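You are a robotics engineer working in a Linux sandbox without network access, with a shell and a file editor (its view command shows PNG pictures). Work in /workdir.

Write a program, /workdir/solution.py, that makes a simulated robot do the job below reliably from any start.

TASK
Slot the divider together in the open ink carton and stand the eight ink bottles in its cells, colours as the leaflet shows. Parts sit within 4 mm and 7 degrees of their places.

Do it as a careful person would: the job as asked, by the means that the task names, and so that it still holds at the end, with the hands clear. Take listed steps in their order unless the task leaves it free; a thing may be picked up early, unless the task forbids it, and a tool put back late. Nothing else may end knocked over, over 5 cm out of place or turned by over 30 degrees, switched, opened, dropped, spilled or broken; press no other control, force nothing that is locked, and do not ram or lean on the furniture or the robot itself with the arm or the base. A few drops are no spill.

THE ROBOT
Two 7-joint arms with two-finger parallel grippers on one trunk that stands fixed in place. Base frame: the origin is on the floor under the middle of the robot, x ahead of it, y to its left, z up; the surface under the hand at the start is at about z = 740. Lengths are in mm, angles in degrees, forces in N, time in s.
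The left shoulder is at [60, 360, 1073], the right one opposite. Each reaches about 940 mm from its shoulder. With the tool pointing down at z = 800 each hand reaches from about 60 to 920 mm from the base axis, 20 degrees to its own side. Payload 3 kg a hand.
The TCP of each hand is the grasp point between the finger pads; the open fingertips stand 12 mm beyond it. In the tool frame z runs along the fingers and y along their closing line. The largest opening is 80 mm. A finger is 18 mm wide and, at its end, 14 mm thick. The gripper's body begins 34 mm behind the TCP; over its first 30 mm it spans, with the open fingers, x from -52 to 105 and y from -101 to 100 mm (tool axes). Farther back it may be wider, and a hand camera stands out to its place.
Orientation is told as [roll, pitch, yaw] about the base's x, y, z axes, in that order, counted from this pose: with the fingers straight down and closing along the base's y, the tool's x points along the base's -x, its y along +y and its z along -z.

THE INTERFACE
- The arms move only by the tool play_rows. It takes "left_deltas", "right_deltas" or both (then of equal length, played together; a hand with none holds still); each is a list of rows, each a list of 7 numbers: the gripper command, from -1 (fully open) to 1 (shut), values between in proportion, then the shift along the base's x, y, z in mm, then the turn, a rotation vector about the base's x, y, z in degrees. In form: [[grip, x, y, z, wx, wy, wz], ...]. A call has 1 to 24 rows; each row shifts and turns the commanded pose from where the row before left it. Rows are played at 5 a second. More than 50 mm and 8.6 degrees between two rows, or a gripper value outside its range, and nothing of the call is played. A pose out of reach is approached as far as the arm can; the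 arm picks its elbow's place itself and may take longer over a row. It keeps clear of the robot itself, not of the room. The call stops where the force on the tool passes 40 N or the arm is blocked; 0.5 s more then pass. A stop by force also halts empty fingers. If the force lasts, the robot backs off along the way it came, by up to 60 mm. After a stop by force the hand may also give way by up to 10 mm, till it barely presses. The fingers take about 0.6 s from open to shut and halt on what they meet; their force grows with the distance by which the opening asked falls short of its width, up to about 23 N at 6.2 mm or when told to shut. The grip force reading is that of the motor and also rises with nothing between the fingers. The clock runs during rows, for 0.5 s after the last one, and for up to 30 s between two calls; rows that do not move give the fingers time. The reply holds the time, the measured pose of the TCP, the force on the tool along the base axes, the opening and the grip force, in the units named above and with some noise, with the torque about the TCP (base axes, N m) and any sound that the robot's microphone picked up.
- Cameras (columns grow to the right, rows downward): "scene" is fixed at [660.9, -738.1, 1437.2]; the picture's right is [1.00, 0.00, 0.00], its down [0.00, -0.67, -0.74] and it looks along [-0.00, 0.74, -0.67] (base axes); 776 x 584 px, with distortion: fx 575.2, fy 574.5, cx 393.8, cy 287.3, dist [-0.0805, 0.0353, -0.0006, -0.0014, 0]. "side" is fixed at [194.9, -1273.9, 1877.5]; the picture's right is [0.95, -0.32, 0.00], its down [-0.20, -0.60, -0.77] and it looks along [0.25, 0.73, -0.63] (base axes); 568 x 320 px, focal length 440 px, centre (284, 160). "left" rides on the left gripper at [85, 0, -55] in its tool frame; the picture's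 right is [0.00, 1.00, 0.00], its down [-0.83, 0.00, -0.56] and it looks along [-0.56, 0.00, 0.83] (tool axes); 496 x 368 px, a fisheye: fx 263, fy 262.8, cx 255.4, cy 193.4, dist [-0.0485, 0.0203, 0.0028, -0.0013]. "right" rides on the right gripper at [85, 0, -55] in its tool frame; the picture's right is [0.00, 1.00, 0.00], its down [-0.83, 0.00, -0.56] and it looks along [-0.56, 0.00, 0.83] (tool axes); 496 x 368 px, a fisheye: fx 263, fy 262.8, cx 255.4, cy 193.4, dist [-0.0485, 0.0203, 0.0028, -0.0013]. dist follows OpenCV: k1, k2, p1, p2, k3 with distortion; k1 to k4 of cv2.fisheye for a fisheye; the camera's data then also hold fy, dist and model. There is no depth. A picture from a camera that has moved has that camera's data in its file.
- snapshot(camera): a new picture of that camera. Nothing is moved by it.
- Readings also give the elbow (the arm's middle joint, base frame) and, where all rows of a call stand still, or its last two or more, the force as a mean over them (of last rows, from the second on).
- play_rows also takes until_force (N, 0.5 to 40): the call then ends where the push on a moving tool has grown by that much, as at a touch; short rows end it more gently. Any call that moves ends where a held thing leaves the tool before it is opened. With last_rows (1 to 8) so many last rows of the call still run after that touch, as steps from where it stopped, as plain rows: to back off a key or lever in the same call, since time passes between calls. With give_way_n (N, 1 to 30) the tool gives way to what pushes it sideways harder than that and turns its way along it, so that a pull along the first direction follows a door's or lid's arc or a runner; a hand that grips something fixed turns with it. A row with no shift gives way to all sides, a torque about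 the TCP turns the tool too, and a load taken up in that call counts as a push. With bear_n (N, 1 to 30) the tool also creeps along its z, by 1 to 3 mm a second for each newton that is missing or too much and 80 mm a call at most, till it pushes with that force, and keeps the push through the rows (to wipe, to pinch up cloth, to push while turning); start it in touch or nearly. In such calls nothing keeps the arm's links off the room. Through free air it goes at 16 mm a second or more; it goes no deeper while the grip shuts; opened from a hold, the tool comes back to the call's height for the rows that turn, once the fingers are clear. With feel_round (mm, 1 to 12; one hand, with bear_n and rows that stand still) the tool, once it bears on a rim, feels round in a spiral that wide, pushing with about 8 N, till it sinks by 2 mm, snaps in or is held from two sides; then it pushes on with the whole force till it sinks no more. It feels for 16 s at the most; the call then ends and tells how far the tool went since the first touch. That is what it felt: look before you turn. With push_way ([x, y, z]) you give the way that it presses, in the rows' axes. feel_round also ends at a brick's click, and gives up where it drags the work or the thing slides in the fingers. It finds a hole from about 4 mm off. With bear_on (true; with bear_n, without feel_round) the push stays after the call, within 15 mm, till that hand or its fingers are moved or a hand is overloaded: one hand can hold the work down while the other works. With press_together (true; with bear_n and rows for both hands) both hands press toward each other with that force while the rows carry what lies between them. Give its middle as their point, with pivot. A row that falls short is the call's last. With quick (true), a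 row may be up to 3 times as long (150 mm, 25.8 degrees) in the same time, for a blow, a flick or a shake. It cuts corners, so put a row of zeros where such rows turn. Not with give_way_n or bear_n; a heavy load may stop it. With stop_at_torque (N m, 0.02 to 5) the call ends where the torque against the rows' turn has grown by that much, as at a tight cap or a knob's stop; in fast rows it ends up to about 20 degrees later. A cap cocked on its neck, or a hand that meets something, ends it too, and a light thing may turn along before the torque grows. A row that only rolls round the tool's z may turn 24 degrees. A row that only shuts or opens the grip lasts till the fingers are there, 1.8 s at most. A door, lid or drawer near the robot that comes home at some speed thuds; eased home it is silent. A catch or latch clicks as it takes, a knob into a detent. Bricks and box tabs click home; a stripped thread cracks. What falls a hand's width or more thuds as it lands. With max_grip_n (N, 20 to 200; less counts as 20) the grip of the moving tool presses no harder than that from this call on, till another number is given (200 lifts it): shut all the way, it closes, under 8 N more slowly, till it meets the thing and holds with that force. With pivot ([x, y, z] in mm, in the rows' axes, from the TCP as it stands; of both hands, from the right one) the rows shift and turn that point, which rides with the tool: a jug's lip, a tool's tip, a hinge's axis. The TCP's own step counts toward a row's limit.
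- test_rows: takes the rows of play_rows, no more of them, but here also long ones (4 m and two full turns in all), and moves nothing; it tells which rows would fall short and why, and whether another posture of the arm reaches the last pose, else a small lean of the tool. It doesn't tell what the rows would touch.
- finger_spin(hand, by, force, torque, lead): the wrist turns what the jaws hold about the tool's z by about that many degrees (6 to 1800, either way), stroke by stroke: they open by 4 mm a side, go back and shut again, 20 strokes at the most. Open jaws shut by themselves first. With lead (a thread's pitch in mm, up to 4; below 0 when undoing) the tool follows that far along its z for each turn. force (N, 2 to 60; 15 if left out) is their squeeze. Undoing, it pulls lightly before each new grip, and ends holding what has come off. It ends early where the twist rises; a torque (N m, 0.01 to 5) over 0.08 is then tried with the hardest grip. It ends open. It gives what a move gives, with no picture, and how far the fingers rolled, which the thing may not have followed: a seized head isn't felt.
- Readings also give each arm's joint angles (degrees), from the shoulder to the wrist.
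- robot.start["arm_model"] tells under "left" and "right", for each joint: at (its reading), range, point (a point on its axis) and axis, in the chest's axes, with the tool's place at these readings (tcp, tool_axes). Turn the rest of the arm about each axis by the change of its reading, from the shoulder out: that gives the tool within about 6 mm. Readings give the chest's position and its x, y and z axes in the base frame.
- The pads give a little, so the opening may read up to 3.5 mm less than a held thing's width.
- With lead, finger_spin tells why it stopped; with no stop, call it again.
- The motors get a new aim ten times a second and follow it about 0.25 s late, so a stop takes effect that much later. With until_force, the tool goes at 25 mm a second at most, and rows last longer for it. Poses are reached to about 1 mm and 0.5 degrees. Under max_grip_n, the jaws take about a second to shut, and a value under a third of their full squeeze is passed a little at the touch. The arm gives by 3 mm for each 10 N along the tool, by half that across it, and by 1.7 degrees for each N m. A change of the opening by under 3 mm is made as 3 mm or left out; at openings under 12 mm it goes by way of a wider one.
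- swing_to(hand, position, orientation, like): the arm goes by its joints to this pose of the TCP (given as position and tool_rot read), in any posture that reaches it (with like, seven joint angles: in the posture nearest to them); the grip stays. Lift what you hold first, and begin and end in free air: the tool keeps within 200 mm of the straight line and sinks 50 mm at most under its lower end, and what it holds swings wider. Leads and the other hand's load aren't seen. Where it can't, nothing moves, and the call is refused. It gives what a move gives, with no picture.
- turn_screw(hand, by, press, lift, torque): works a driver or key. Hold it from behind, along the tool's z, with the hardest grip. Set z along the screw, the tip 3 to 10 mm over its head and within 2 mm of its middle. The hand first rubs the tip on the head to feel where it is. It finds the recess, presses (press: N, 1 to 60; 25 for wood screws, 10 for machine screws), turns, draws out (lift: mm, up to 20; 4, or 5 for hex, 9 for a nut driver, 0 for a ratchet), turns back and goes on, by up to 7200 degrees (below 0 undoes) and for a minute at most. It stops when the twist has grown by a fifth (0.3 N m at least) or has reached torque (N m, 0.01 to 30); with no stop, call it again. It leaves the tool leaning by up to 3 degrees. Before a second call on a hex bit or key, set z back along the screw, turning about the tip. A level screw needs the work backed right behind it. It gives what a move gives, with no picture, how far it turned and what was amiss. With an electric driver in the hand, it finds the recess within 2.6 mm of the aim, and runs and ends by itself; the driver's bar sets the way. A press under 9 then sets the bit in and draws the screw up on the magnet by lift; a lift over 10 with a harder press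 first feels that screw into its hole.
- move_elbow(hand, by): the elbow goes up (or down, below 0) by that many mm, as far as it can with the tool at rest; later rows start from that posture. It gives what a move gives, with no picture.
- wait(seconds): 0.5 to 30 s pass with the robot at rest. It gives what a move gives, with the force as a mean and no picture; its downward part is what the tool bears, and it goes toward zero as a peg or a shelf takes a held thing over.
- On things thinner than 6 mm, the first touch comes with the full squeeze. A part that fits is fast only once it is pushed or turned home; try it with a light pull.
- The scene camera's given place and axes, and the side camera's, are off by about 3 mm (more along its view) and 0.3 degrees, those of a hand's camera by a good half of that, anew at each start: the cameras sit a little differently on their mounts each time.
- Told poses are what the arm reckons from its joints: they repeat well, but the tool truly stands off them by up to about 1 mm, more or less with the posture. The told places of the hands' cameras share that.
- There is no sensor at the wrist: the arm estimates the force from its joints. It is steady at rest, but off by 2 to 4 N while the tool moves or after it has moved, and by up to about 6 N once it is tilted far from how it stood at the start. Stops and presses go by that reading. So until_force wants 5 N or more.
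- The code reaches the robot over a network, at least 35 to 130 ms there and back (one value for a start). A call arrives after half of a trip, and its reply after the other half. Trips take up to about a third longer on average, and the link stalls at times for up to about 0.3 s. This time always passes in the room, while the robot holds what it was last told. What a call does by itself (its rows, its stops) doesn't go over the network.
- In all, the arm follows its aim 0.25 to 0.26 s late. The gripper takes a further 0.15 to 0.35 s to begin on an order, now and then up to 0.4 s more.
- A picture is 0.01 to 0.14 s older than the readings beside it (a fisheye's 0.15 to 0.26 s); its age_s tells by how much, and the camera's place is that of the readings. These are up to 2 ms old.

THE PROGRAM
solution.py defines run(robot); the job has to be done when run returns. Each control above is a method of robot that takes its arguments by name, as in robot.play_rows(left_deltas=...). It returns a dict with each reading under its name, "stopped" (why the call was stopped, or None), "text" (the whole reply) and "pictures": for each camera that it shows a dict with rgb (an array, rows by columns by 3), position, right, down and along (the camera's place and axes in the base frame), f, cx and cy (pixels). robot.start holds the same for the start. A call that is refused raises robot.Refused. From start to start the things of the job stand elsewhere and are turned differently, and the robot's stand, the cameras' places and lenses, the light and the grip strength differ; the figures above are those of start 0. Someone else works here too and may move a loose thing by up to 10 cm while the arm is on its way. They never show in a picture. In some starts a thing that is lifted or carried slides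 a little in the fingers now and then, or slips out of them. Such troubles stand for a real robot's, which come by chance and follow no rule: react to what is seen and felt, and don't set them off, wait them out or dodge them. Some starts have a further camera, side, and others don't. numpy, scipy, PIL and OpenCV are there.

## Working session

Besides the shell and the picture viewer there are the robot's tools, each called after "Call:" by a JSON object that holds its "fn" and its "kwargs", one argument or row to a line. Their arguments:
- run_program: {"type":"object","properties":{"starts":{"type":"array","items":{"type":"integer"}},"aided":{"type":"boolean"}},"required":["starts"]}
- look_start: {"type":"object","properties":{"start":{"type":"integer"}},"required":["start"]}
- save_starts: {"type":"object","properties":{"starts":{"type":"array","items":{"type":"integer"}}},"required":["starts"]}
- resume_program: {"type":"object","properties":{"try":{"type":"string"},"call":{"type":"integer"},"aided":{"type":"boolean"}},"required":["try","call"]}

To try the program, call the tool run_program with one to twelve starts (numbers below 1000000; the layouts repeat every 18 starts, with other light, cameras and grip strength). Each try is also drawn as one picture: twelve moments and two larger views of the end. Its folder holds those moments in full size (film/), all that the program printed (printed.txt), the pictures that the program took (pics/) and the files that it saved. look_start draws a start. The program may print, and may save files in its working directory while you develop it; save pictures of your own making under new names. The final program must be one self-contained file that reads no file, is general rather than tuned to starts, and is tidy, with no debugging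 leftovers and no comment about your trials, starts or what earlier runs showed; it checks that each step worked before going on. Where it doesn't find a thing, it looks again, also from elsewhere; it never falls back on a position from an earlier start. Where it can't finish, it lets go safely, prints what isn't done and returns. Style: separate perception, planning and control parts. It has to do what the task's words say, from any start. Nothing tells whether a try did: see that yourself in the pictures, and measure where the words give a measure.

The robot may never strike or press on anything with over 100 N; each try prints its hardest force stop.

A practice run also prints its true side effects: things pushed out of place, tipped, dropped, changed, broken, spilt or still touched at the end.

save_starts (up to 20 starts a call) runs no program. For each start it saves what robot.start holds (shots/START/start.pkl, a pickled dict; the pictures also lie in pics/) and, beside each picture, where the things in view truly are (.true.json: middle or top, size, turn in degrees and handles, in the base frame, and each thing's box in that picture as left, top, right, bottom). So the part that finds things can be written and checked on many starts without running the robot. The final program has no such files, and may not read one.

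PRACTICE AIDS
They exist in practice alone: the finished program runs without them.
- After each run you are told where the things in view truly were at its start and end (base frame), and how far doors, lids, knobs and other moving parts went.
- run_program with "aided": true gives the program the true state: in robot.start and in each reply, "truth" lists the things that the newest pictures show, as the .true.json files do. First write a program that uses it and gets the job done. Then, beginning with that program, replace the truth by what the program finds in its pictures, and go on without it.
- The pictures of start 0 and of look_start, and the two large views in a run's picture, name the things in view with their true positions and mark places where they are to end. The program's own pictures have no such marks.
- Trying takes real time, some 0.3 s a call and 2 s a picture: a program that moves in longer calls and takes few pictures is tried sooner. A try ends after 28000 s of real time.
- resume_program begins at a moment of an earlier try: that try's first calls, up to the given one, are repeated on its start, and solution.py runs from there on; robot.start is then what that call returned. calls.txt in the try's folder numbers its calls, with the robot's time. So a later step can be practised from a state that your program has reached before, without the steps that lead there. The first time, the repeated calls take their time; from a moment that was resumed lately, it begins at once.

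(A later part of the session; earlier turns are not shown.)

```bash
cd /workdir && wc -l src/*.py && cat tmp/mk.sh && cat src/a_head.py src/b_world.py src/c_vision.py
```

```text
  110 src/a_head.py
  299 src/b_world.py
  228 src/c_vision.py
  344 src/d_search.py
  377 src/e_plan.py
  111 src/f_arm.py
  432 src/g_job.py
 1901 total
#!/bin/sh
# mk.sh [extra files...] : builds solution.py
cd /workdir; cat src/[a-z]_*.py "$@" > solution.py; python3 -c "import ast;ast.parse(open('solution.py').read())"; wc -l solution.py
"""Slots the divider together in the ink carton and fills its cells as the leaflet shows.

The parts of this file: the world model, perception, planning, arm control and the job.
Lengths are in mm and angles in degrees, in the base frame unless a name says otherwise.
"""
import itertools
import math
from collections import Counter
from dataclasses import dataclass, replace
from functools import cached_property, lru_cache

import cv2
import numpy as np
from scipy import ndimage
from scipy.spatial.transform import Rotation

# ============================================================================================
# World model: the measures of the things, their shapes and where they are believed to be
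# ============================================================================================

TABLE = 739.0
CARTON_LONG, CARTON_WIDE, CARTON_HIGH, WALL, CELL = 165.0, 85.0, 54.0, 4.0, 40.0
STRIP_LENGTH = {'long': 156.0, 'short': 76.0}
STRIP_HIGH, STRIP_THICK, SLOT_MOUTH, CHAMFER = 48.0, 3.0, 7.6, (3.0, 6.0)
RACK_WIDE, RACK_LONG, RACK_HIGH, RACK_FLOOR = 110.0, 186.0, 22.0, 8.0
RIDGE_WIDE, GROOVE_WIDE, GROOVES = 8.5, 5.0, (-75.0, -25.0, 25.0, 75.0)
BOTTLE_HIGH, BOTTLE_RADIUS, CAP_RADIUS = 86.0, 17.0, 12.0
LABEL_FROM, LABEL_TO, SHOULDER_FROM, CAP_FROM = 11.2, 39.0, 57.0, 68.0
SHEET_WIDE, SHEET_LONG, SHEET_LEAN, STAND_DEEP = 420.0, 303.0, 30.0, 193.0
INKS = ('red', 'green', 'blue', 'black')
X, Y, UP = np.eye(3)


class Trouble(Exception):
    """Something is not as expected; the job goes on after a new look round."""


class NotSeen(Trouble):
    def __init__(self, what):
        super().__init__(f'cannot see {what}')


class NoWay(Trouble):
    def __init__(self, hand):
        super().__init__(f'no clear way found for the {hand} arm')


def unit(degrees):
    return np.array([math.cos(math.radians(degrees)), math.sin(math.radians(degrees)), 0.0])


def heading(vector):
    return math.degrees(math.atan2(vector[1], vector[0]))


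def wrap(degrees, period=360.0):
    return (degrees + period / 2) % period - period / 2


def turn(rotation_vector):
    return Rotation.from_rotvec(np.radians(rotation_vector)).as_matrix()


def length(vectors):
    return np.linalg.norm(vectors, axis=-1)


def normalised(vectors):
    return vectors / (length(vectors)[..., None] + 1e-9)


TOOL_DOWN = np.diag([-1.0, 1.0, -1.0])


@dataclass(frozen=True)
class Pose:
    """A pose of the tool. With a positive pitch its camera is higher and looks more steeply down."""
    position: np.ndarray
    yaw: float
    pitch: float = 0.0
    roll: float = 0.0

    @classmethod
    def of(cls, position, axes):
        return cls(position, *Rotation.from_matrix(axes @ TOOL_DOWN).as_euler('ZYX', degrees=True))

    @property
    def angles(self):
        return np.array([self.yaw, self.pitch, self.roll])

    @cached_property
    def axes(self):
        return Rotation.from_euler('ZYX', self.angles, degrees=True).as_matrix() @ TOOL_DOWN

    @property
    def lean(self):
        return math.degrees(math.acos(min(1.0, -self.axes[2, 2])))

    def shifted(self, by):
        return replace(self, position=self.position + by)

    def at_height(self, z):
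        return self.shifted((z - self.position[2]) * UP)

    def drawn_back(self, by):
        return self.shifted(-by * self.axes[:, 2])

    def towards(self, other, share):
        return Pose(self.position + share * (other.position - self.position),
                    *self.angles + share * (other.angles - self.angles))


def box(low, high, rounding=0.0):
    """A solid: its middle, its half sizes and the radius of its upright edges."""
    low, high = np.array(low, float), np.array(high, float)
    return np.r_[(low + high) / 2, (high - low) / 2, rounding]


def block(long, wide, bottom, top, y=0.0):
    return box((-long / 2, y - wide / 2, bottom), (long / 2, y + wide / 2, top))


def cylinder(radius, bottom, top):
    return box((-radius, -radius, bottom), (radius, radius, top), radius)


def solid_distance(solid, points):
    """Signed distance of points from a solid, both in the same frame."""
    rounding = solid[6]
    over = np.abs(points - solid[:3]) - solid[3:6]
    a, b = over[..., 0] + rounding, over[..., 1] + rounding
    side = np.hypot(np.maximum(a, 0), np.maximum(b, 0)) + np.minimum(np.maximum(a, b), 0) - rounding
    end = over[..., 2]
    return np.hypot(np.maximum(side, 0), np.maximum(end, 0)) + np.minimum(np.maximum(side, end), 0)


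def line(start, end, step):
    """Samples along an edge, each a point followed by the edge's direction."""
    start, end = np.array(start, float), np.array(end, float)
    count = max(3, round(length(end - start) / step))
    points = start + np.outer((np.arange(count) + 0.5) / count, end - start)
    return np.hstack([points, np.tile(normalised(end - start), (count, 1))])


def circle(radius, z, count=32):
    spokes = np.array([unit(360 * i / count) for i in range(count)])
    return np.hstack([radius * spokes + z * UP, np.cross(UP, spokes)])


CORNERS = np.array(list(itertools.product((-1, 1), repeat=3)))


def box_edges(solid, step):
    return np.vstack([line(solid[:3] + solid[3:6] * a, solid[:3] + solid[3:6] * b, step)
                      for a, b in itertools.combinations(CORNERS, 2) if a @ b == 1])


@dataclass(frozen=True)
class Shape:
    """The solids and the sharp edges of a kind of thing, about the middle of its foot."""
    solids: list
    edges: np.ndarray
    round_parts: tuple = ()

    def outline(self, eye):
        """The sharp edges and the contours of the round parts, as seen from eye."""
        contours = []
        for radius, bottom, top in self.round_parts:
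            spread = math.degrees(math.acos(min(1.0, radius / max(1.0, length(eye[:2])))))
            for sign in (-1, 1):
                foot = radius * unit(heading(eye) + sign * spread)
                contours.append(line(foot + bottom * UP, foot + top * UP, 3))
        return np.vstack([self.edges, *contours])


def carton_shape():
    long, wide = CARTON_LONG / 2, CARTON_WIDE / 2
    solids = [block(CARTON_LONG, CARTON_WIDE, 0, WALL)]
    for sign in (-1, 1):
        solids.append(block(CARTON_LONG, WALL, 0, CARTON_HIGH, sign * (wide - WALL / 2)))
        solids.append(box((sign * (long - WALL / 2) - WALL / 2, -wide, 0),
                          (sign * (long - WALL / 2) + WALL / 2, wide, CARTON_HIGH)))
    hollow = box_edges(block(CARTON_LONG - 2 * WALL, CARTON_WIDE - 2 * WALL, WALL, CARTON_HIGH), 4)
    outside = box_edges(block(CARTON_LONG, CARTON_WIDE, 0, CARTON_HIGH), 4)
    return Shape(solids, np.vstack([outside, hollow[hollow[:, 2] == CARTON_HIGH]]))


def rack_shape():
    solids = [block(RACK_WIDE, RACK_LONG, 0, RACK_FLOOR)]
    solids += [block(RACK_WIDE, RIDGE_WIDE, RACK_FLOOR, RACK_HIGH,
                     groove + sign * (GROOVE_WIDE + RIDGE_WIDE) / 2)
               for groove in GROOVES for sign in (-1, 1)]
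    return Shape(solids, np.vstack([box_edges(solids[0], 5)] + [box_edges(s, 12) for s in solids[1:]]))


def strip_shape(kind):
    end, half = STRIP_LENGTH[kind] / 2, STRIP_THICK / 2
    mouths = [slot + side * SLOT_MOUTH / 2 for slot in (-CELL, 0, CELL) for side in (-1, 1)]
    top = [(x, STRIP_HIGH) for x in (-end, *(mouths if kind == 'long' else ()), end)]
    rest = [top[-1], (end, CHAMFER[1]), (end - CHAMFER[0], 0), (CHAMFER[0] - end, 0), (-end, CHAMFER[1]), top[0]]
    sides = [*zip(top[::2], top[1::2]), *zip(rest, rest[1:])]
    edges = [line((a[0], y, a[1]), (b[0], y, b[1]), 4) for a, b in sides for y in (-half, half)]
    edges += [line((x, -0.8, z), (x, 0.8, z), 0.4) for x, z in top + rest[1:-1]]
    return Shape([block(2 * end, STRIP_THICK, 0, STRIP_HIGH)], np.vstack(edges))


def bottle_shape():
    solids = [cylinder(BOTTLE_RADIUS, 0, SHOULDER_FROM + 2), cylinder(CAP_RADIUS, 0, BOTTLE_HIGH)]
    rings = [circle(BOTTLE_RADIUS, z) for z in (3, LABEL_FROM, LABEL_TO)]
    return Shape(solids, np.vstack([*rings, circle(CAP_RADIUS - 0.2, BOTTLE_HIGH - 0.2)]),
                 ((BOTTLE_RADIUS, 4, SHOULDER_FROM - 2), (CAP_RADIUS, CAP_FROM, BOTTLE_HIGH)))


def leaflet_shape():
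    edges = box_edges(box((-SHEET_WIDE / 2, 0, 0), (SHEET_WIDE / 2, 1, SHEET_LONG)), 8)
    stand = box((-SHEET_WIDE / 2, 0, 0), (SHEET_WIDE / 2, STAND_DEEP, SHEET_LONG))
    return Shape([stand], edges[edges[:, 1] == 0])


SHAPES = {'carton': carton_shape(), 'rack': rack_shape(), 'bottle': bottle_shape(),
          'long': strip_shape('long'), 'short': strip_shape('short'), 'leaflet': leaflet_shape()}


FINGER = [box((-9, 0, -5), (9, 14, 11)), box((-10, 8, -18), (10, 21, -5)), box((-11, 12, -34), (11, 26, -18))]
HAND = [box((-21, -101, -60), (21, 101, -34)), box((-32, -104, -112), (32, 104, -60)),
        box((-54, -20, -84), (-26, 20, -43)), box((72, -15, -84), (112, 15, -48)),
        box((21, -15, -100), (112, 15, -70)), cylinder(70, -260, -112)]


def fingers(opening):
    return [(solid + np.r_[0, opening / 2, np.zeros(5)]) * (1, sign, 1, 1, 1, 1, 1)
< truncated lines 281-376 >
...olid_distance(solid, starts[hit] + along * rays[hit]).min(0) < -0.25
        return hidden


def resting(kind, colour, spot, yaw, lying=False):
    """A thing on the table. A lying one has its middle over spot and its top toward yaw + 90."""
    foot, axes = np.array([spot[0], spot[1], TABLE]), turn(yaw * UP)
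    if kind == 'leaflet':
        axes = axes @ turn(-SHEET_LEAN * X)
    elif lying:
        high, thick = (BOTTLE_HIGH, 2 * BOTTLE_RADIUS) if kind == 'bottle' else (STRIP_HIGH, STRIP_THICK)
        axes = axes @ turn(-90 * X)
        foot += thick / 2 * UP - high / 2 * axes[:, 2]
    return Thing(kind, foot, axes, colour)


@dataclass(eq=False)
class Place:
    """A place in the carton. The leaflet's steps are done in the order of their numbers."""
    step: int
    part: Thing
    filled: bool = False

    def suits(self, thing):
        return (thing.kind, thing.colour) == (self.part.kind, self.part.colour)


def places_for(rows):
    """The places of all parts, from the colours of the carton's back row and front row."""
    places = [Place(1, Thing('long', WALL * UP, np.eye(3)))]
    places += [Place(3 if x else 2, Thing('short', np.array([x, 0, WALL]), turn(90 * UP))) for x in (0, -CELL, CELL)]
    for step, y, row in zip((4, 5), (CELL / 2, -CELL / 2), rows):
        places += [Place(step, Thing('bottle', np.array([(column - 1.5) * CELL, y, WALL]), np.eye(3), colour))
                   for column, colour in enumerate(row)]
    return places


class World:
    def __init__(self):
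        self.carton = self.rack = self.leaflet = self.wall = None
        self.places = []
        self.loose = []
        self.free_table = []

    def seat(self, place):
        return place.part.riding_on(self.carton)

    def open_places(self):
        return [place for place in self.places if not place.filled]

    def has_seated(self, kind):
        return any(place.filled and place.part.kind == kind for place in self.places)

    def missing(self, held):
        """The kinds and colours of the parts that the open places need and that are nowhere known."""
        return (Counter((place.part.kind, place.part.colour) for place in self.open_places())
                - Counter((thing.kind, thing.colour) for thing in (*self.loose, *held)))

    def add_found(self, found, held):
        """Of these things with their supports, adds the surest ones that are missing and have room."""
        for thing, _ in sorted(found, key=lambda pair: -pair[1]):
            if self.missing(held)[thing.kind, thing.colour] and not any(map(thing.overlaps, self.things())):
                self.loose.append(thing)

    def things(self, but=None):
        seated = [self.seat(place) for place in self.places if place.filled]
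        return [thing for thing in (self.carton, self.rack, self.leaflet, *self.loose, *seated)
                if thing and thing is not but]

    def grooves(self, kind):
        """A strip of this kind in each groove of the rack."""
        return [Thing(kind, np.array([0, y, RACK_FLOOR]), np.eye(3)).riding_on(self.rack) for y in GROOVES]

    def in_rack(self, thing):
        x, y, z = self.rack.to_own(thing.position)
        return (thing.kind != 'bottle' and abs(thing.axes[:, 0] @ self.rack.axes[:, 0]) > 0.999 and thing.upright
                and abs(x) < RACK_WIDE / 2 and abs(y) < RACK_LONG / 2 and z < RACK_FLOOR + 3)

    def is_ready(self, thing):
        """Tells whether a part stands so that it can go straight to its place."""
        if thing.kind == 'bottle':
            return thing.upright and thing.position[2] < TABLE + 2
        return self.in_rack(thing)


# ============================================================================================
# Perception: colours and edges in the hand cameras' pictures
# ============================================================================================

# Mean and spread of log(red / green), log(blue / green) and log brightness, less the table's.
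COLOURS = [
    ('table', (0.0, 0.0, -0.05), (0.06, 0.05, 0.45)),
    ('red', (1.25, -0.06, -0.55), (0.22, 0.09, 0.55)),
    ('green', (-0.36, -0.42, -0.6), (0.2, 0.1, 0.55)),
    ('blue', (0.0, 0.58, -0.55), (0.16, 0.13, 0.55)),
    ('black', (0.26, 0.02, -1.1), (0.1, 0.07, 0.45)),
    ('paper', (0.32, -0.1, 0.15), (0.1, 0.08, 0.4)),
    ('brown', (0.58, -0.32, -0.45), (0.12, 0.12, 0.6)),
    ('brown', (0.8, -0.58, -0.45), (0.17, 0.16, 0.7)),
]
# The rack's wood is a pinker brown than the card of the carton and the strips.
PINKNESS, WOOD_FROM = (1.1, 1.0, 0.0), 0.29
CAMERA_PLACE = np.array([85.0, 0.0, -55.0])
CAMERA_AXES = turn(-34.2 * Y) @ turn(90 * UP)


def sample(image, pixels):
    """The image's values at these pixels; zero outside it."""
    flat = pixels.reshape(-1, pixels.shape[-2], 2).astype(np.float32)
    values = cv2.remap(image, flat, None, cv2.INTER_LINEAR)
    return values.reshape(pixels.shape[:-1] + image.shape[2:])


class View:
    """A picture of a hand camera, with the tool's pose and opening when it was taken."""

    def __init__(self, picture, opening, mount_error):
        self.rgb = np.asarray(picture['rgb'], np.float32)
        self.axes = np.column_stack([picture['right'], picture['down'], picture['along']])
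        tool_axes = self.axes @ CAMERA_AXES.T
        self.tool = Thing('gripper', picture['position'] - tool_axes @ CAMERA_PLACE, tool_axes, opening=opening)
        self.eye = picture['position'] + tool_axes @ mount_error
        self.focal = np.array([picture['f'], picture['fy']])
        self.centre = np.array([picture['cx'], picture['cy']])
        self.distortion = [*picture['dist'][::-1], 1.0]

    def project(self, points):
        rays = (points - self.eye) @ self.axes
        off_axis = length(rays[..., :2]) + 1e-9
        angle = np.minimum(np.arctan2(off_axis, rays[..., 2]), 1.5)
        radius = angle * np.polyval(self.distortion, angle ** 2)
        return rays[..., :2] * (radius / off_axis)[..., None] * self.focal + self.centre

    @cached_property
    def free(self):
        """One where the picture shows the room, zero on the gripper and outside the lens."""
        mask = np.zeros(self.rgb.shape[:2], np.uint8)
        mask[2:-2, 2:-2] = 1
        dark, _ = ndimage.label(self.rgb.max(2) < 6)
        rim = np.isin(dark, [n for n in dark[[0, 0, -1, -1], [0, -1, 0, -1]] if n])
        mask[ndimage.binary_dilation(rim, iterations=4)] = 0
        palm = [box((-21, y, -45), (21, y + 20, -34)) for y in range(-110, 110, 20)]
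        for solid in fingers(self.tool.opening + 1) + palm:
            pixels = self.project(self.tool.to_base(solid[:3] + (solid[3:6] + 0.8) * CORNERS))
            cv2.fillConvexPoly(mask, cv2.convexHull(pixels.round().astype(np.int32)), 0)
        return mask.astype(np.float32)

    @cached_property
    def shares(self):
        """For each colour name, a picture of how likely each pixel is of that colour."""
        red, green, blue = np.log(cv2.GaussianBlur(self.rgb, (0, 0), 0.8) + 5).transpose(2, 0, 1)
        tint = np.dstack([red - green, blue - green, (red + green + blue) / 3])
        coolest = tint[(self.free > 0) & (tint[..., 0] < -0.1) & (np.abs(tint[..., 1]) < 0.25)]
        tint -= np.median(coolest, axis=0) if len(coolest) > 500 else (-0.27, -0.05, 4.5)
        odds = {}
        for name, mean, spread in COLOURS:
            misfit = (((tint - np.float32(mean)) / np.float32(spread)) ** 2).sum(2)
            odds[name] = odds.get(name, 0) + np.exp(-misfit / 2)
        total = sum(odds.values()) + 1e-4
        odds['wood'] = odds['brown'] * (0.5 + 8 * (tint @ np.float32(PINKNESS) - WOOD_FROM)).clip(0, 1)
        odds['card'] = odds['brown'] - odds['wood']
        return {name: value / total * self.free for name, value in odds.items()}

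    @cached_property
    def gradients(self):
        """Colour gradients along the columns and the rows, relative to the light nearby."""
        smooth = cv2.GaussianBlur(self.rgb, (0, 0), 0.7)
        light = cv2.GaussianBlur(self.rgb.mean(2), (0, 0), 5)[..., None] + 25
        return [cv2.Sobel(smooth, cv2.CV_32F, dx, 1 - dx) / (8 * light) for dx in (1, 0)]


PROFILE_STEP = 0.5
EDGE_CONTRAST = 0.05


@dataclass
class Matches:
    """The edges in the pictures across the outline of a thing, one row for each sample."""
    offsets: np.ndarray
    strength: np.ndarray
    peaks: np.ndarray
    slopes: np.ndarray


def match_outline(thing, views, motions, pivot, window, others, samples=None):
    """Looks for edges across the thing's outline, as far as the motions in window could take it."""
    found = []
    for view in views:
        own = thing.shape.outline(thing.to_own(view.eye)) if samples is None else samples
        points, directions = thing.to_base(own[:, :3]), own[:, 3:] @ thing.axes.T
        pixels = view.project(points)
        along = view.project(points + directions) - pixels
        seen = length(along) * length(points - view.eye) > 0.2 * view.focal[0]
        if samples is None:
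            seen &= sample(view.free, pixels) > 0.5
            for other in (thing, *others):
                seen[seen] = ~other.hides(points[seen], view.eye)
        if seen.any():
            points, pixels, along = points[seen], pixels[seen], normalised(along[seen])
            across = along[:, ::-1] * (1, -1)
            shifts = motions[:, None, :3] + np.cross(np.radians(motions[:, None, 3:]), points - pivot)
            slopes = ((view.project(points + 0.1 * shifts) - pixels) * across).sum(2).T * 10
            found.append((view, pixels, along, across, slopes))
    if not found:
        return None
    slopes = np.vstack([entry[4] for entry in found])
    reach = min(50, math.ceil(np.percentile(np.abs(slopes) @ window, 90)) + 3)
    offsets = np.arange(-reach, reach + 0.1, PROFILE_STEP)
    profiles = []
    for view, pixels, along, across, _ in found:
        probes = pixels[:, None] + offsets[:, None] * across[:, None]
        gx, gy = (sum(sample(gradient, probes + step * along[:, None]) for step in (-1.5, 0, 1.5)) / 3
                  for gradient in view.gradients)
        crossing, running = (length(gx * way[:, :1, None] + gy * way[:, 1:, None]) for way in (across, along))
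        profile = np.maximum(crossing - 0.7 * running, 0)
        profiles.append(profile if samples is not None else profile * sample(view.free, probes))
    profile = np.vstack(profiles)
    before, middle, after = profile[:, :-2], profile[:, 1:-1], profile[:, 2:]
    is_peak = (middle >= before) & (middle > after)
    fraction = (after - before) / (2 * (2 * middle - before - after).clip(1e-6))
    strength = is_peak * middle ** 2 / (middle ** 2 + EDGE_CONTRAST ** 2)
    return Matches(offsets[1:-1], strength, offsets[1:-1] + PROFILE_STEP * fraction.clip(-1, 1), slopes)


def likely_motions(matches, window):
    """The few motions on a grid over window that lay the outline on the most edges."""
    steps = 6 if np.count_nonzero(window) < 4 else 2
    grid = np.stack(np.meshgrid(*[np.linspace(-size, size, 2 * steps + 1) if size else [0.0]
                                  for size in window], indexing='ij'), -1)
    blur = max(0.7, 0.4 * np.median(length(matches.slopes * window)) / steps)
    strength = ndimage.gaussian_filter1d(matches.strength, blur / PROFILE_STEP, axis=1, mode='constant')
    strength[:, [0, -1]] = 0
    shifts = matches.slopes @ grid.reshape(-1, len(window)).T
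    columns = ((shifts - matches.offsets[0]) / PROFILE_STEP).round().astype(int).clip(0, strength.shape[1] - 1)
    score = np.take_along_axis(strength, columns, 1).sum(0).reshape(grid.shape[:-1])
    tops = score == ndimage.maximum_filter(score, 3)
    return grid[tops][np.argsort(-score[tops])[:5]]


def polished(matches, motion, spread):
    """The least-squares motion onto the nearest edges, and how well the samples then lie on them."""
    rows = np.arange(len(matches.slopes))
    for tolerance in (1.8, 1.3, 0.9, 0.9):
        misses = matches.peaks - (matches.slopes @ motion)[:, None]
        pull = matches.strength * np.exp(-0.5 * (misses / tolerance) ** 2)
        nearest = pull.argmax(1)
        weights, targets = pull[rows, nearest], matches.peaks[rows, nearest]
        normal = matches.slopes.T @ (matches.slopes * weights[:, None]) + np.diag(1 / np.square(spread))
        motion = np.linalg.solve(normal, matches.slopes.T @ (weights * targets))
    return motion, weights.mean()


def moved(thing, twist, pivot):
    rotation = turn(twist[3:])
    return replace(thing, position=pivot + rotation @ (thing.position - pivot) + twist[:3],
                   axes=rotation @ thing.axes)


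def shift(direction):
    return np.r_[direction, 0, 0, 0]


def spin(axis):
    return np.r_[0, 0, 0, axis]


def fit(thing, views, freedoms, others=(), pivot=None, samples=None):
    """Moves a thing onto its edges in the views; gives it and the share of its outline found.

    freedoms lists pairs of a motion and how far to search along it.
    """
    motions, window = (np.array(column, float) for column in zip(*freedoms))
    pivot = thing.position if pivot is None else pivot
    support = 0.0
    for share in (1.0, 0.7, 0.0):
        matches = match_outline(thing, views, motions, pivot, share * window, others, samples)
        if matches is None:
            return thing, 0.0
        motion, support = max((polished(matches, start, np.maximum(window, 1.0))
                               for start in [0 * window, *likely_motions(matches, share * window)]),
                              key=lambda result: result[1])
        twist = motion @ motions
        thing, pivot = moved(thing, twist, pivot), pivot + twist[:3]
    return thing, support


def on_table(thing, by, degrees):
    """The freedoms of a thing that rests on the table."""
    return [(shift(unit(thing.yaw)), by), (shift(unit(thing.yaw + 90)), by), (spin(UP), degrees)]


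def any_way(thing, by):
    """The freedoms of a part that may have moved in any way about its middle."""
    shares = (1.5, 1.5, 0) if thing.kind == 'bottle' else (2, 1, 1)
    return ([(shift(axis), by) for axis in thing.axes.T]
            + [(spin(axis), share * by) for axis, share in zip(thing.axes.T, shares)])


def mount_error(views):
    """How far the camera sits off its told place, in tool axes, from where it sees the open pads."""
    errors = []
    for view in views:
        y = view.tool.opening / 2
        pad = np.vstack([line((8.5, y + 9.3, -4), (8.5, y + 9.3, 7), 1),
                         line((7, y + 7.95, -5.1), (-7, y + 7.95, -5.1), 1.2),
                         line((8.5, y + 3, 10.2), (8.5, y + 9, 10.2), 1)])
        seen, support = fit(view.tool, [view], [(shift(axis), 6) for axis in view.tool.axes.T],
                            samples=np.vstack([pad, pad * (1, -1, 1, 1, -1, 1)]))
        if support > 0.6:
            errors.append(-view.tool.to_own(seen.position))
    return np.median(errors, axis=0) if errors else np.zeros(3)
```

```bash
cd /workdir && cat src/d_search.py
```

```text
# ============================================================================================
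# Perception: finding the things
# ============================================================================================

SEARCH_STEP = 4.0
SEARCH_GRID = np.stack(np.meshgrid(np.arange(160, 1200, SEARCH_STEP),
                                   np.arange(-760, 760, SEARCH_STEP), indexing='ij'), -1)


def patch(long, wide, z, y=0.0, counts=(7, 4)):
    return [(a, y + b, z) for a in np.linspace(-long / 2, long / 2, counts[0])
            for b in np.linspace(-wide / 2, wide / 2, counts[1])]


def border(long, wide, z, y=0.0):
    return [p for p in patch(long, wide, z, y, (7, 7))
            if abs(p[0]) > 0.49 * long or abs(p[1] - y) > 0.49 * wide]


def probes(kind, lying):
    """Points inside and just outside a thing that rests on the table, and the yaws to try."""
    if kind == 'carton':
        inside = [p for z in (3, 52) for p in patch(CARTON_LONG - 8, CARTON_WIDE - 8, z)]
        return inside, border(CARTON_LONG + 14, CARTON_WIDE + 14, 52), range(0, 180, 6)
    if kind == 'rack':
        inside = patch(RACK_WIDE - 8, RACK_LONG - 8, 3, counts=(5, 8))
        return inside, border(RACK_WIDE + 16, RACK_LONG + 16, 17), range(0, 180, 6)
    if kind == 'leaflet':
        slope = math.tan(math.radians(SHEET_LEAN))
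        inside = [p for z in (17, 130, 245) for p in patch(SHEET_WIDE - 14, 0, z, z * slope, (14, 1))]
        outside = [p for z in (17, 130, 245) for p in patch(SHEET_WIDE + 16, 0, z, z * slope, (2, 1))]
        return inside, outside + patch(SHEET_WIDE, 0, 3, -8, (6, 1)), range(-150, -30, 4)
    if lying:
        inside = patch(20, 12, 17, 8, (3, 2)) + patch(12, 18, 17, 29, (2, 3)) + patch(20, 0, 17, -38, (3, 1))
        return inside, border(46, 98, 17) + patch(20, 12, 17, -18, (3, 2)), range(0, 360, 12)
    inside = [*circle(7, 82, 6)[:, :3], *circle(10, 52, 6)[:, :3]]
    return inside, [*circle(19, 82, 10)[:, :3], *circle(25, 52, 10)[:, :3]], [0]


class Search:
    """Lays the colours of several views over each other, height by height, to find things."""

    def __init__(self, views):
        self.views = views
        self.pixels = {}

    def evidence(self, z, colour):
        """Over the search grid at this height: how surely the colour is there, and how surely not."""
        if z not in self.pixels:
            points = np.dstack([SEARCH_GRID, np.full(SEARCH_GRID.shape[:2], TABLE + z)])
            self.pixels[z] = [view.project(points).astype(np.float32) for view in self.views]
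        free, there, table = (np.array([sample(image(view), pixels)
                                        for view, pixels in zip(self.views, self.pixels[z])])
                              for image in (lambda v: v.free, lambda v: v.shares[colour],
                                            lambda v: v.shares['table']))
        return (there.sum(0) - 2 * table.sum(0)) / (free.sum(0) + 0.2), (free - there).max(0)

    def free_table(self):
        """Spots with nothing but bare table around them."""
        ground = np.dstack([SEARCH_GRID, np.full(SEARCH_GRID.shape[:2], TABLE)])
        bare = np.max([sample(view.shares['table'], view.project(ground)) for view in self.views], axis=0) > 0.3
        roomy = ndimage.distance_transform_edt(ndimage.median_filter(bare, 3)) * SEARCH_STEP > 55
        return SEARCH_GRID[::8, ::8][roomy[::8, ::8]]

    def candidates(self, kind, colour, count, lying=False):
        """The places where a thing of this kind fits the colours best."""
        inside, outside, yaws = probes(kind, lying)
        layers = {z: self.evidence(z, colour) for z in {p[2] for p in [*inside, *outside]}}
        margin, (rows, columns) = 80, SEARCH_GRID.shape[:2]
        layers = {z: [np.pad(image, margin) for image in images] for z, images in layers.items()}
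        scores = np.zeros((len(yaws), rows, columns), np.float32)
        for score, yaw in zip(scores, yaws):
            for side, points, weight in ((0, inside, 0.6), (1, outside, 0.4)):
                offsets = (np.array(points) @ turn(yaw * UP).T / SEARCH_STEP).round().astype(int) + margin
                for (i, j, _), point in zip(offsets, points):
                    score += weight / len(points) * layers[point[2]][side][i:i + rows, j:j + columns]
        best = scores.max(0)
        tops = np.argwhere((best == ndimage.maximum_filter(best, 7)) & (best > 0.5))
        tops = sorted(map(tuple, tops), key=lambda top: -best[top])[:count]
        return [resting(kind, colour, SEARCH_GRID[i, j], yaws[scores[:, i, j].argmax()], lying) for i, j in tops]

    def matches(self, kind, colour, count, lying=False, others=()):
        """The candidates whose outlines are really there, each with its support, the best first."""
        degrees = 0 if kind == 'bottle' and not lying else 8
        found = [fit(guess, self.views, on_table(guess, 12 if kind == 'leaflet' else 8, degrees), others)
                 for guess in self.candidates(kind, colour, count, lying)]
        return sorted((pair for pair in found if is_there(*pair, self.views, others)), key=lambda pair: -pair[1])


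LEAST_SUPPORT = {'carton': 0.45, 'rack': 0.33, 'leaflet': 0.45, 'bottle': 0.42, 'long': 0.28, 'short': 0.33}


def colour_share(points, colours, views, others):
    """How much of these points shows one of the colours, in the median of the views that see any."""
    shares = []
    for view in views:
        pixels = view.project(points)
        seen = sample(view.free, pixels) > 0.9
        for other in others:
            seen &= ~other.hides(points, view.eye)
        if seen.any():
            shares.append(sum(sample(view.shares[colour], pixels)[seen].mean() for colour in colours))
    return np.median(shares) if shares else 0.0


def shows_its_colours(bottle, views, others):
    """Tells whether a bottle's cap has its ink's colour and, unless it stands, its label is white."""
    ink = ('black', 'paper') if bottle.colour == 'black' else (bottle.colour,)
    cap, label = (bottle.to_base(np.outer(heights, UP)) for heights in ((58, 72, 78, 84), (20, 25, 30)))
    return (colour_share(cap, ink, views, others) > 0.55
            and (bottle.upright or colour_share(label, ('paper',), views, others) > 0.3))


def is_there(thing, support, views, others=()):
    return support > LEAST_SUPPORT[thing.kind] and (thing.kind != 'bottle' or shows_its_colours(thing, views, others))


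def tracked(thing, views, others):
    """The thing where the views show it, close to where it was believed to be."""
    freedoms = on_table(thing, 7, 0 if thing.kind == 'bottle' and thing.upright else 4)
    if thing.kind == 'carton':
        thing = replace(thing, position=np.array([*thing.position[:2], TABLE]))
        freedoms.append((shift(UP), 0))
    seen, support = fit(thing, views, freedoms, others, thing.middle)
    if not is_there(seen, support, views, others):
        raise NotSeen(f'the {thing.name} where it was')
    return seen


def track_held(load, view):
    """How a bottle now sits in the fingers, in tool axes, or None if the view does not show it."""
    bottle = load.riding_on(view.tool)
    closing, along = view.tool.axes[:, 1], bottle.axes[:, 2]
    freedoms = [(shift(np.cross(closing, along)), 6), (shift(along), 7), (shift(closing), 0), (spin(closing), 8)]
    seen, support = fit(bottle, [view], freedoms, pivot=view.tool.position)
    return seen.seen_from(view.tool) if support > LEAST_SUPPORT['bottle'] else None


def find_fixtures(world, search):
    """Finds the carton, the rack and the leaflet and reads it; the carton keeps its back row."""
    back = world.carton.yaw if world.carton else -90.0
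    for kind, colour in (('carton', 'brown'), ('rack', 'brown'), ('leaflet', 'paper')):
        others = [world.carton] if kind == 'rack' else []
        found = [thing for thing, _ in search.matches(kind, colour, 4)
                 if all(thing.gap(other) > -2 for other in others)]
        if not found:
            raise NotSeen(f'the {kind}')
        thing = found[0]
        if kind == 'carton':
            thing = resting(kind, 'card', thing.position, back + wrap(thing.yaw - back, 180))
        setattr(world, kind, thing)
    world.free_table = search.free_table()
    if not world.places:
        behind = world.leaflet.position + STAND_DEEP * unit(world.leaflet.yaw + 90)
        world.wall = Thing('wall', behind, turn(world.leaflet.yaw * UP))
        world.places = places_for(read_leaflet(world.leaflet, search.views))


PANEL_MIDDLE, PANEL_PITCH = np.array([150.0, 0.0, 67.0]), 22.3


def read_leaflet(leaflet, views):
    """The colours of the back row and the front row in the leaflet's view from above."""
    discs = np.array([[(column - 1.5, 0, row) for column in range(4)] for row in (0.5, -0.5)]) * PANEL_PITCH
    spots = circle(3.5, 0, 6)[:, [0, 2, 1]]
    best, rows = 0.5, None
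    for view in views:
        for du, dv in itertools.product(range(-12, 13, 2), repeat=2):
            pixels = view.project(leaflet.to_base(PANEL_MIDDLE + (du, 0, dv) + discs[:, :, None] + spots))
            shares = np.array([sample(view.shares[ink], pixels).mean(2) for ink in INKS])
            if shares.max(0).min() > best and len(set(shares.argmax(0).flat)) > 1:
                best, rows = shares.max(0).min(), [[INKS[i] for i in row] for row in shares.argmax(0)]
    if rows is None:
        raise NotSeen("the leaflet's view from above")
    return rows


def card_cover(faces, normals, views):
    """For each set of points on a flat face: how much of it shows card, less what shows through it."""
    cover = total = 0.0
    for view in views:
        rays = faces.mean(1) - view.eye
        area = np.abs((rays * normals).sum(-1)) / length(rays) ** 3
        pixels = view.project(faces)
        shares = view.shares
        cover += area * sample(shares['card'] - shares['wood'] - shares['table'], pixels).mean(1)
        total += area * sample(view.free, pixels).mean(1)
    return cover / (total + 1e-7)


def fitted_in_groove(guess, views, others):
    """The strip where it stands along its groove, and its support; none unless its face shows card."""
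    along, across, end = guess.axes[:, 0], guess.axes[:, 1], STRIP_LENGTH[guess.kind] / 2
    slides = np.arange(-40.0, 41.0)
    face = guess.to_base([(x, 0, z) for x in np.arange(1 - end, end, 2) for z in (27, 35, 43)])
    cover = card_cover(face + np.outer(slides, along)[:, None], across, views)
    found = [fit(replace(guess, position=guess.to_base(slide * X)), views,
                 [(shift(along), 4), (shift(across), 1), (spin(along), 7)], others)
             for slide in (0, slides[cover > cover.max() - 0.04].mean()) if np.interp(slide, slides, cover) > 0.2]
    seen, support = max(found, key=lambda pair: pair[1], default=(guess, 0.0))
    slide = guess.to_own(seen.position)[0]
    return replace(guess, position=guess.to_base(slide * X)) if abs(slide) > 2 else guess, support


def strips_in_rack(world, views):
    """The strips that stand in the grooves, each with its support."""
    strips = []
    for guesses in zip(world.grooves('long'), world.grooves('short')):
        found = [fitted_in_groove(guess, views, [world.rack, world.carton]) for guess in guesses]
        strips += [pair for pair in found if pair[1] > 0.36][:1]
    return strips


def bottles_on_table(search, colour):
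    return search.matches('bottle', colour, 6) + search.matches('bottle', colour, 10, lying=True)


def bottles_in_open_cells(world, views, colour):
    guesses = [replace(world.seat(place), colour=colour) for place in world.open_places() if place.part.kind == 'bottle']
    found = [fit(guess, views, on_table(guess, 2, 0), world.things()) for guess in guesses]
    return [pair for pair in found if is_there(*pair, views, world.things())]


def unexplained(view, colour, known):
    """A picture: one on this colour where no known thing explains it, minus one on other colours."""
    free = view.free.copy()
    for thing in known:
        if thing.colour in (colour, 'paper'):
            hull = cv2.convexHull(view.project(thing.points).round().astype(np.int32))
            cv2.fillConvexPoly(free, hull, 0)
            cv2.polylines(free, [hull], True, 0, 5)
    return view.shares[colour] * (1 + free) - view.free


def card_spots(views, known):
    """The spots of the table over which the most unexplained card is seen."""
    pictures, amount = [unexplained(view, 'card', known) for view in views], 0.0
    for z in (2, 12, 23, 35, 48, 62):
        points = np.dstack([SEARCH_GRID, np.full(SEARCH_GRID.shape[:2], TABLE + z)])
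        pixels = [view.project(points) for view in views]
        seen = sum(sample(view.free, at) for view, at in zip(views, pixels))
        amount += (sum(map(sample, pictures, pixels)) / (seen + 1)).clip(0) ** 2
    amount = ndimage.gaussian_filter(amount, 4)
    tops = (amount == ndimage.maximum_filter(amount, 15)) & (amount > 0.005)
    return SEARCH_GRID[tops][np.argsort(-amount[tops])]


def best_rated(rate, points, around, spread, turns):
    """The middles and axes, the best first, that a random search finds for a thing with these points."""
    random = np.random.default_rng(0)

    def rated(middles, axes):
        offsets = points @ axes.transpose(0, 2, 1)
        middles = middles + (TABLE + 3 - middles[:, 2:] - offsets[..., 2].min(1, keepdims=True)).clip(0) * UP
        return middles, axes, rate(middles[:, None] + offsets, axes)

    found = rated(around + random.normal(0, spread, (4000, 3)), Rotation.random(4000, random).as_matrix())
    found = [column[np.argsort(-found[2])[:32]] for column in found]
    for size in np.geomspace(10, 0.7, 30):
        middles, axes = (np.repeat(column, 12, axis=0) for column in found[:2])
        twists = size * random.normal(0, 1, (len(axes), 6)) * random.uniform(0, 1, (len(axes), 1))
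        twists[::12] = 0
        tried = rated(middles + twists[:, :3], axes @ turn(twists[:, 3:] * turns))
        best = tried[2].reshape(-1, 12).argmax(1) + np.arange(0, len(axes), 12)
        found = [column[best] for column in tried]
    return [entry[:2] for entry in sorted(zip(*found), key=lambda entry: -entry[2])]


def distinct(things, axis):
    """The first few of these things that differ in their places or in the line of this axis."""
    kept = []
    for thing in things:
        if all(length(thing.middle - other.middle) > 4 or abs(thing.axes[:, axis] @ other.axes[:, axis]) < 0.98
               for other in kept):
            kept.append(thing)
    return kept[:6]


def covering_strips(kind, spot, views, known):
    """The poses near spot, however tilted, in which a strip covers the most unexplained card."""
    end = STRIP_LENGTH[kind] / 2
    face = np.array(patch(2 * end - 4, STRIP_HIGH - 4, 0, counts=(round(end / 4), 6)))[:, [0, 2, 1]]
    pictures = [unexplained(view, 'card', known) for view in views]

    def cover(points, axes):
        total = 0.0
        for view, picture in zip(views, pictures):
            rays = points.mean(1) - view.eye
            area = (np.abs((normalised(rays) * axes[:, :, 1]).sum(1)) + 0.06) / length(rays)
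            total += area * sample(picture, view.project(points)).mean(1)
        return total

    poses = best_rated(cover, face, np.array([*spot, TABLE + 25]), 15, (2.5, 60 / end, 60 / end))
    return distinct([Thing(kind, middle - STRIP_HIGH / 2 * axes[:, 2], axes) for middle, axes in poses], 1)


def caught_bottles(colour, holder, views, known):
    """Bottles that have come to rest on or against holder in any pose, each with its support."""
    inked = np.vstack([circle(radius, z, 6)[:, :3] for radius, z in ((14, 46), (14, 55), (9, 72), (9, 82))])
    label = np.vstack([circle(10, z, 4)[:, :3] for z in (20, 30)])
    pictures = [(unexplained(view, colour, known), view.shares['paper']) for view in views]

    def cover(points, _):
        pixels = [np.split(view.project(points), [len(inked)], axis=1) for view in views]
        return sum(sample(picture, at).sum(1) for pair in zip(pictures, pixels) for picture, at in zip(*pair))

    half = BOTTLE_HIGH / 2 * UP
    poses = best_rated(cover, np.vstack([inked, label]) - half, holder.position + 55 * UP, (50, 50, 20), (1.5, 1.5, 0))
    guesses = distinct([Thing('bottle', middle - axes @ half, axes, colour) for middle, axes in poses], 2)
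    found = [fit(guess, views, any_way(guess, 4), known, guess.middle) for guess in guesses]
    return [pair for pair in found if is_there(*pair, views, known)]


def slot_brightness(strip, views):
    """How bright the views are where the strip's slots should be; slots are dark."""
    slots, heights = ((-CELL, 0, CELL), (30, 36, 42)) if strip.kind == 'long' else ((0,), (6, 12, 18))
    total = 0.0
    for view in views:
        eye = strip.to_own(view.eye) - STRIP_HIGH / 2 * UP
        points = strip.to_base([(x, math.copysign(1, eye[1]), z) for x in slots for z in heights])
        total += abs(eye[1]) / (eye @ eye) * np.log(sample(view.rgb, view.project(points)) + 5).mean()
    return total


def fallen_strips(kind, spot, close_views, views, known):
    """Strips that may have come to rest near spot in any pose, each with its support."""
    found = []
    for strip in covering_strips(kind, spot, close_views + views, known):
        strip, _ = fit(strip, close_views, any_way(strip, 4), known, strip.middle)
        strip = min(strip, moved(strip, spin(180 * strip.axes[:, 0]), strip.middle),
                    key=lambda option: slot_brightness(option, close_views))
        found.append(fit(strip, close_views, any_way(strip, 2), known, strip.middle))
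    return [pair for pair in found if pair[1] > 0.5]


def is_seated(world, place, views):
    """Tells whether the part is in its place. For a strip it takes views along and across it."""
    seat = world.seat(place)
    others = [thing for thing in world.things() if length(thing.middle - seat.middle) > 1 or thing.kind != seat.kind]
    freedoms = on_table(seat, 3, 0) if seat.kind == 'bottle' else [(shift(seat.axes[:, 1]), 1.5), (spin(UP), 3)]
    seen, support = fit(seat, views, freedoms, others, seat.middle)
    return is_there(seen, support, views, others) and length(seen.middle - seat.middle) < 3.5
```

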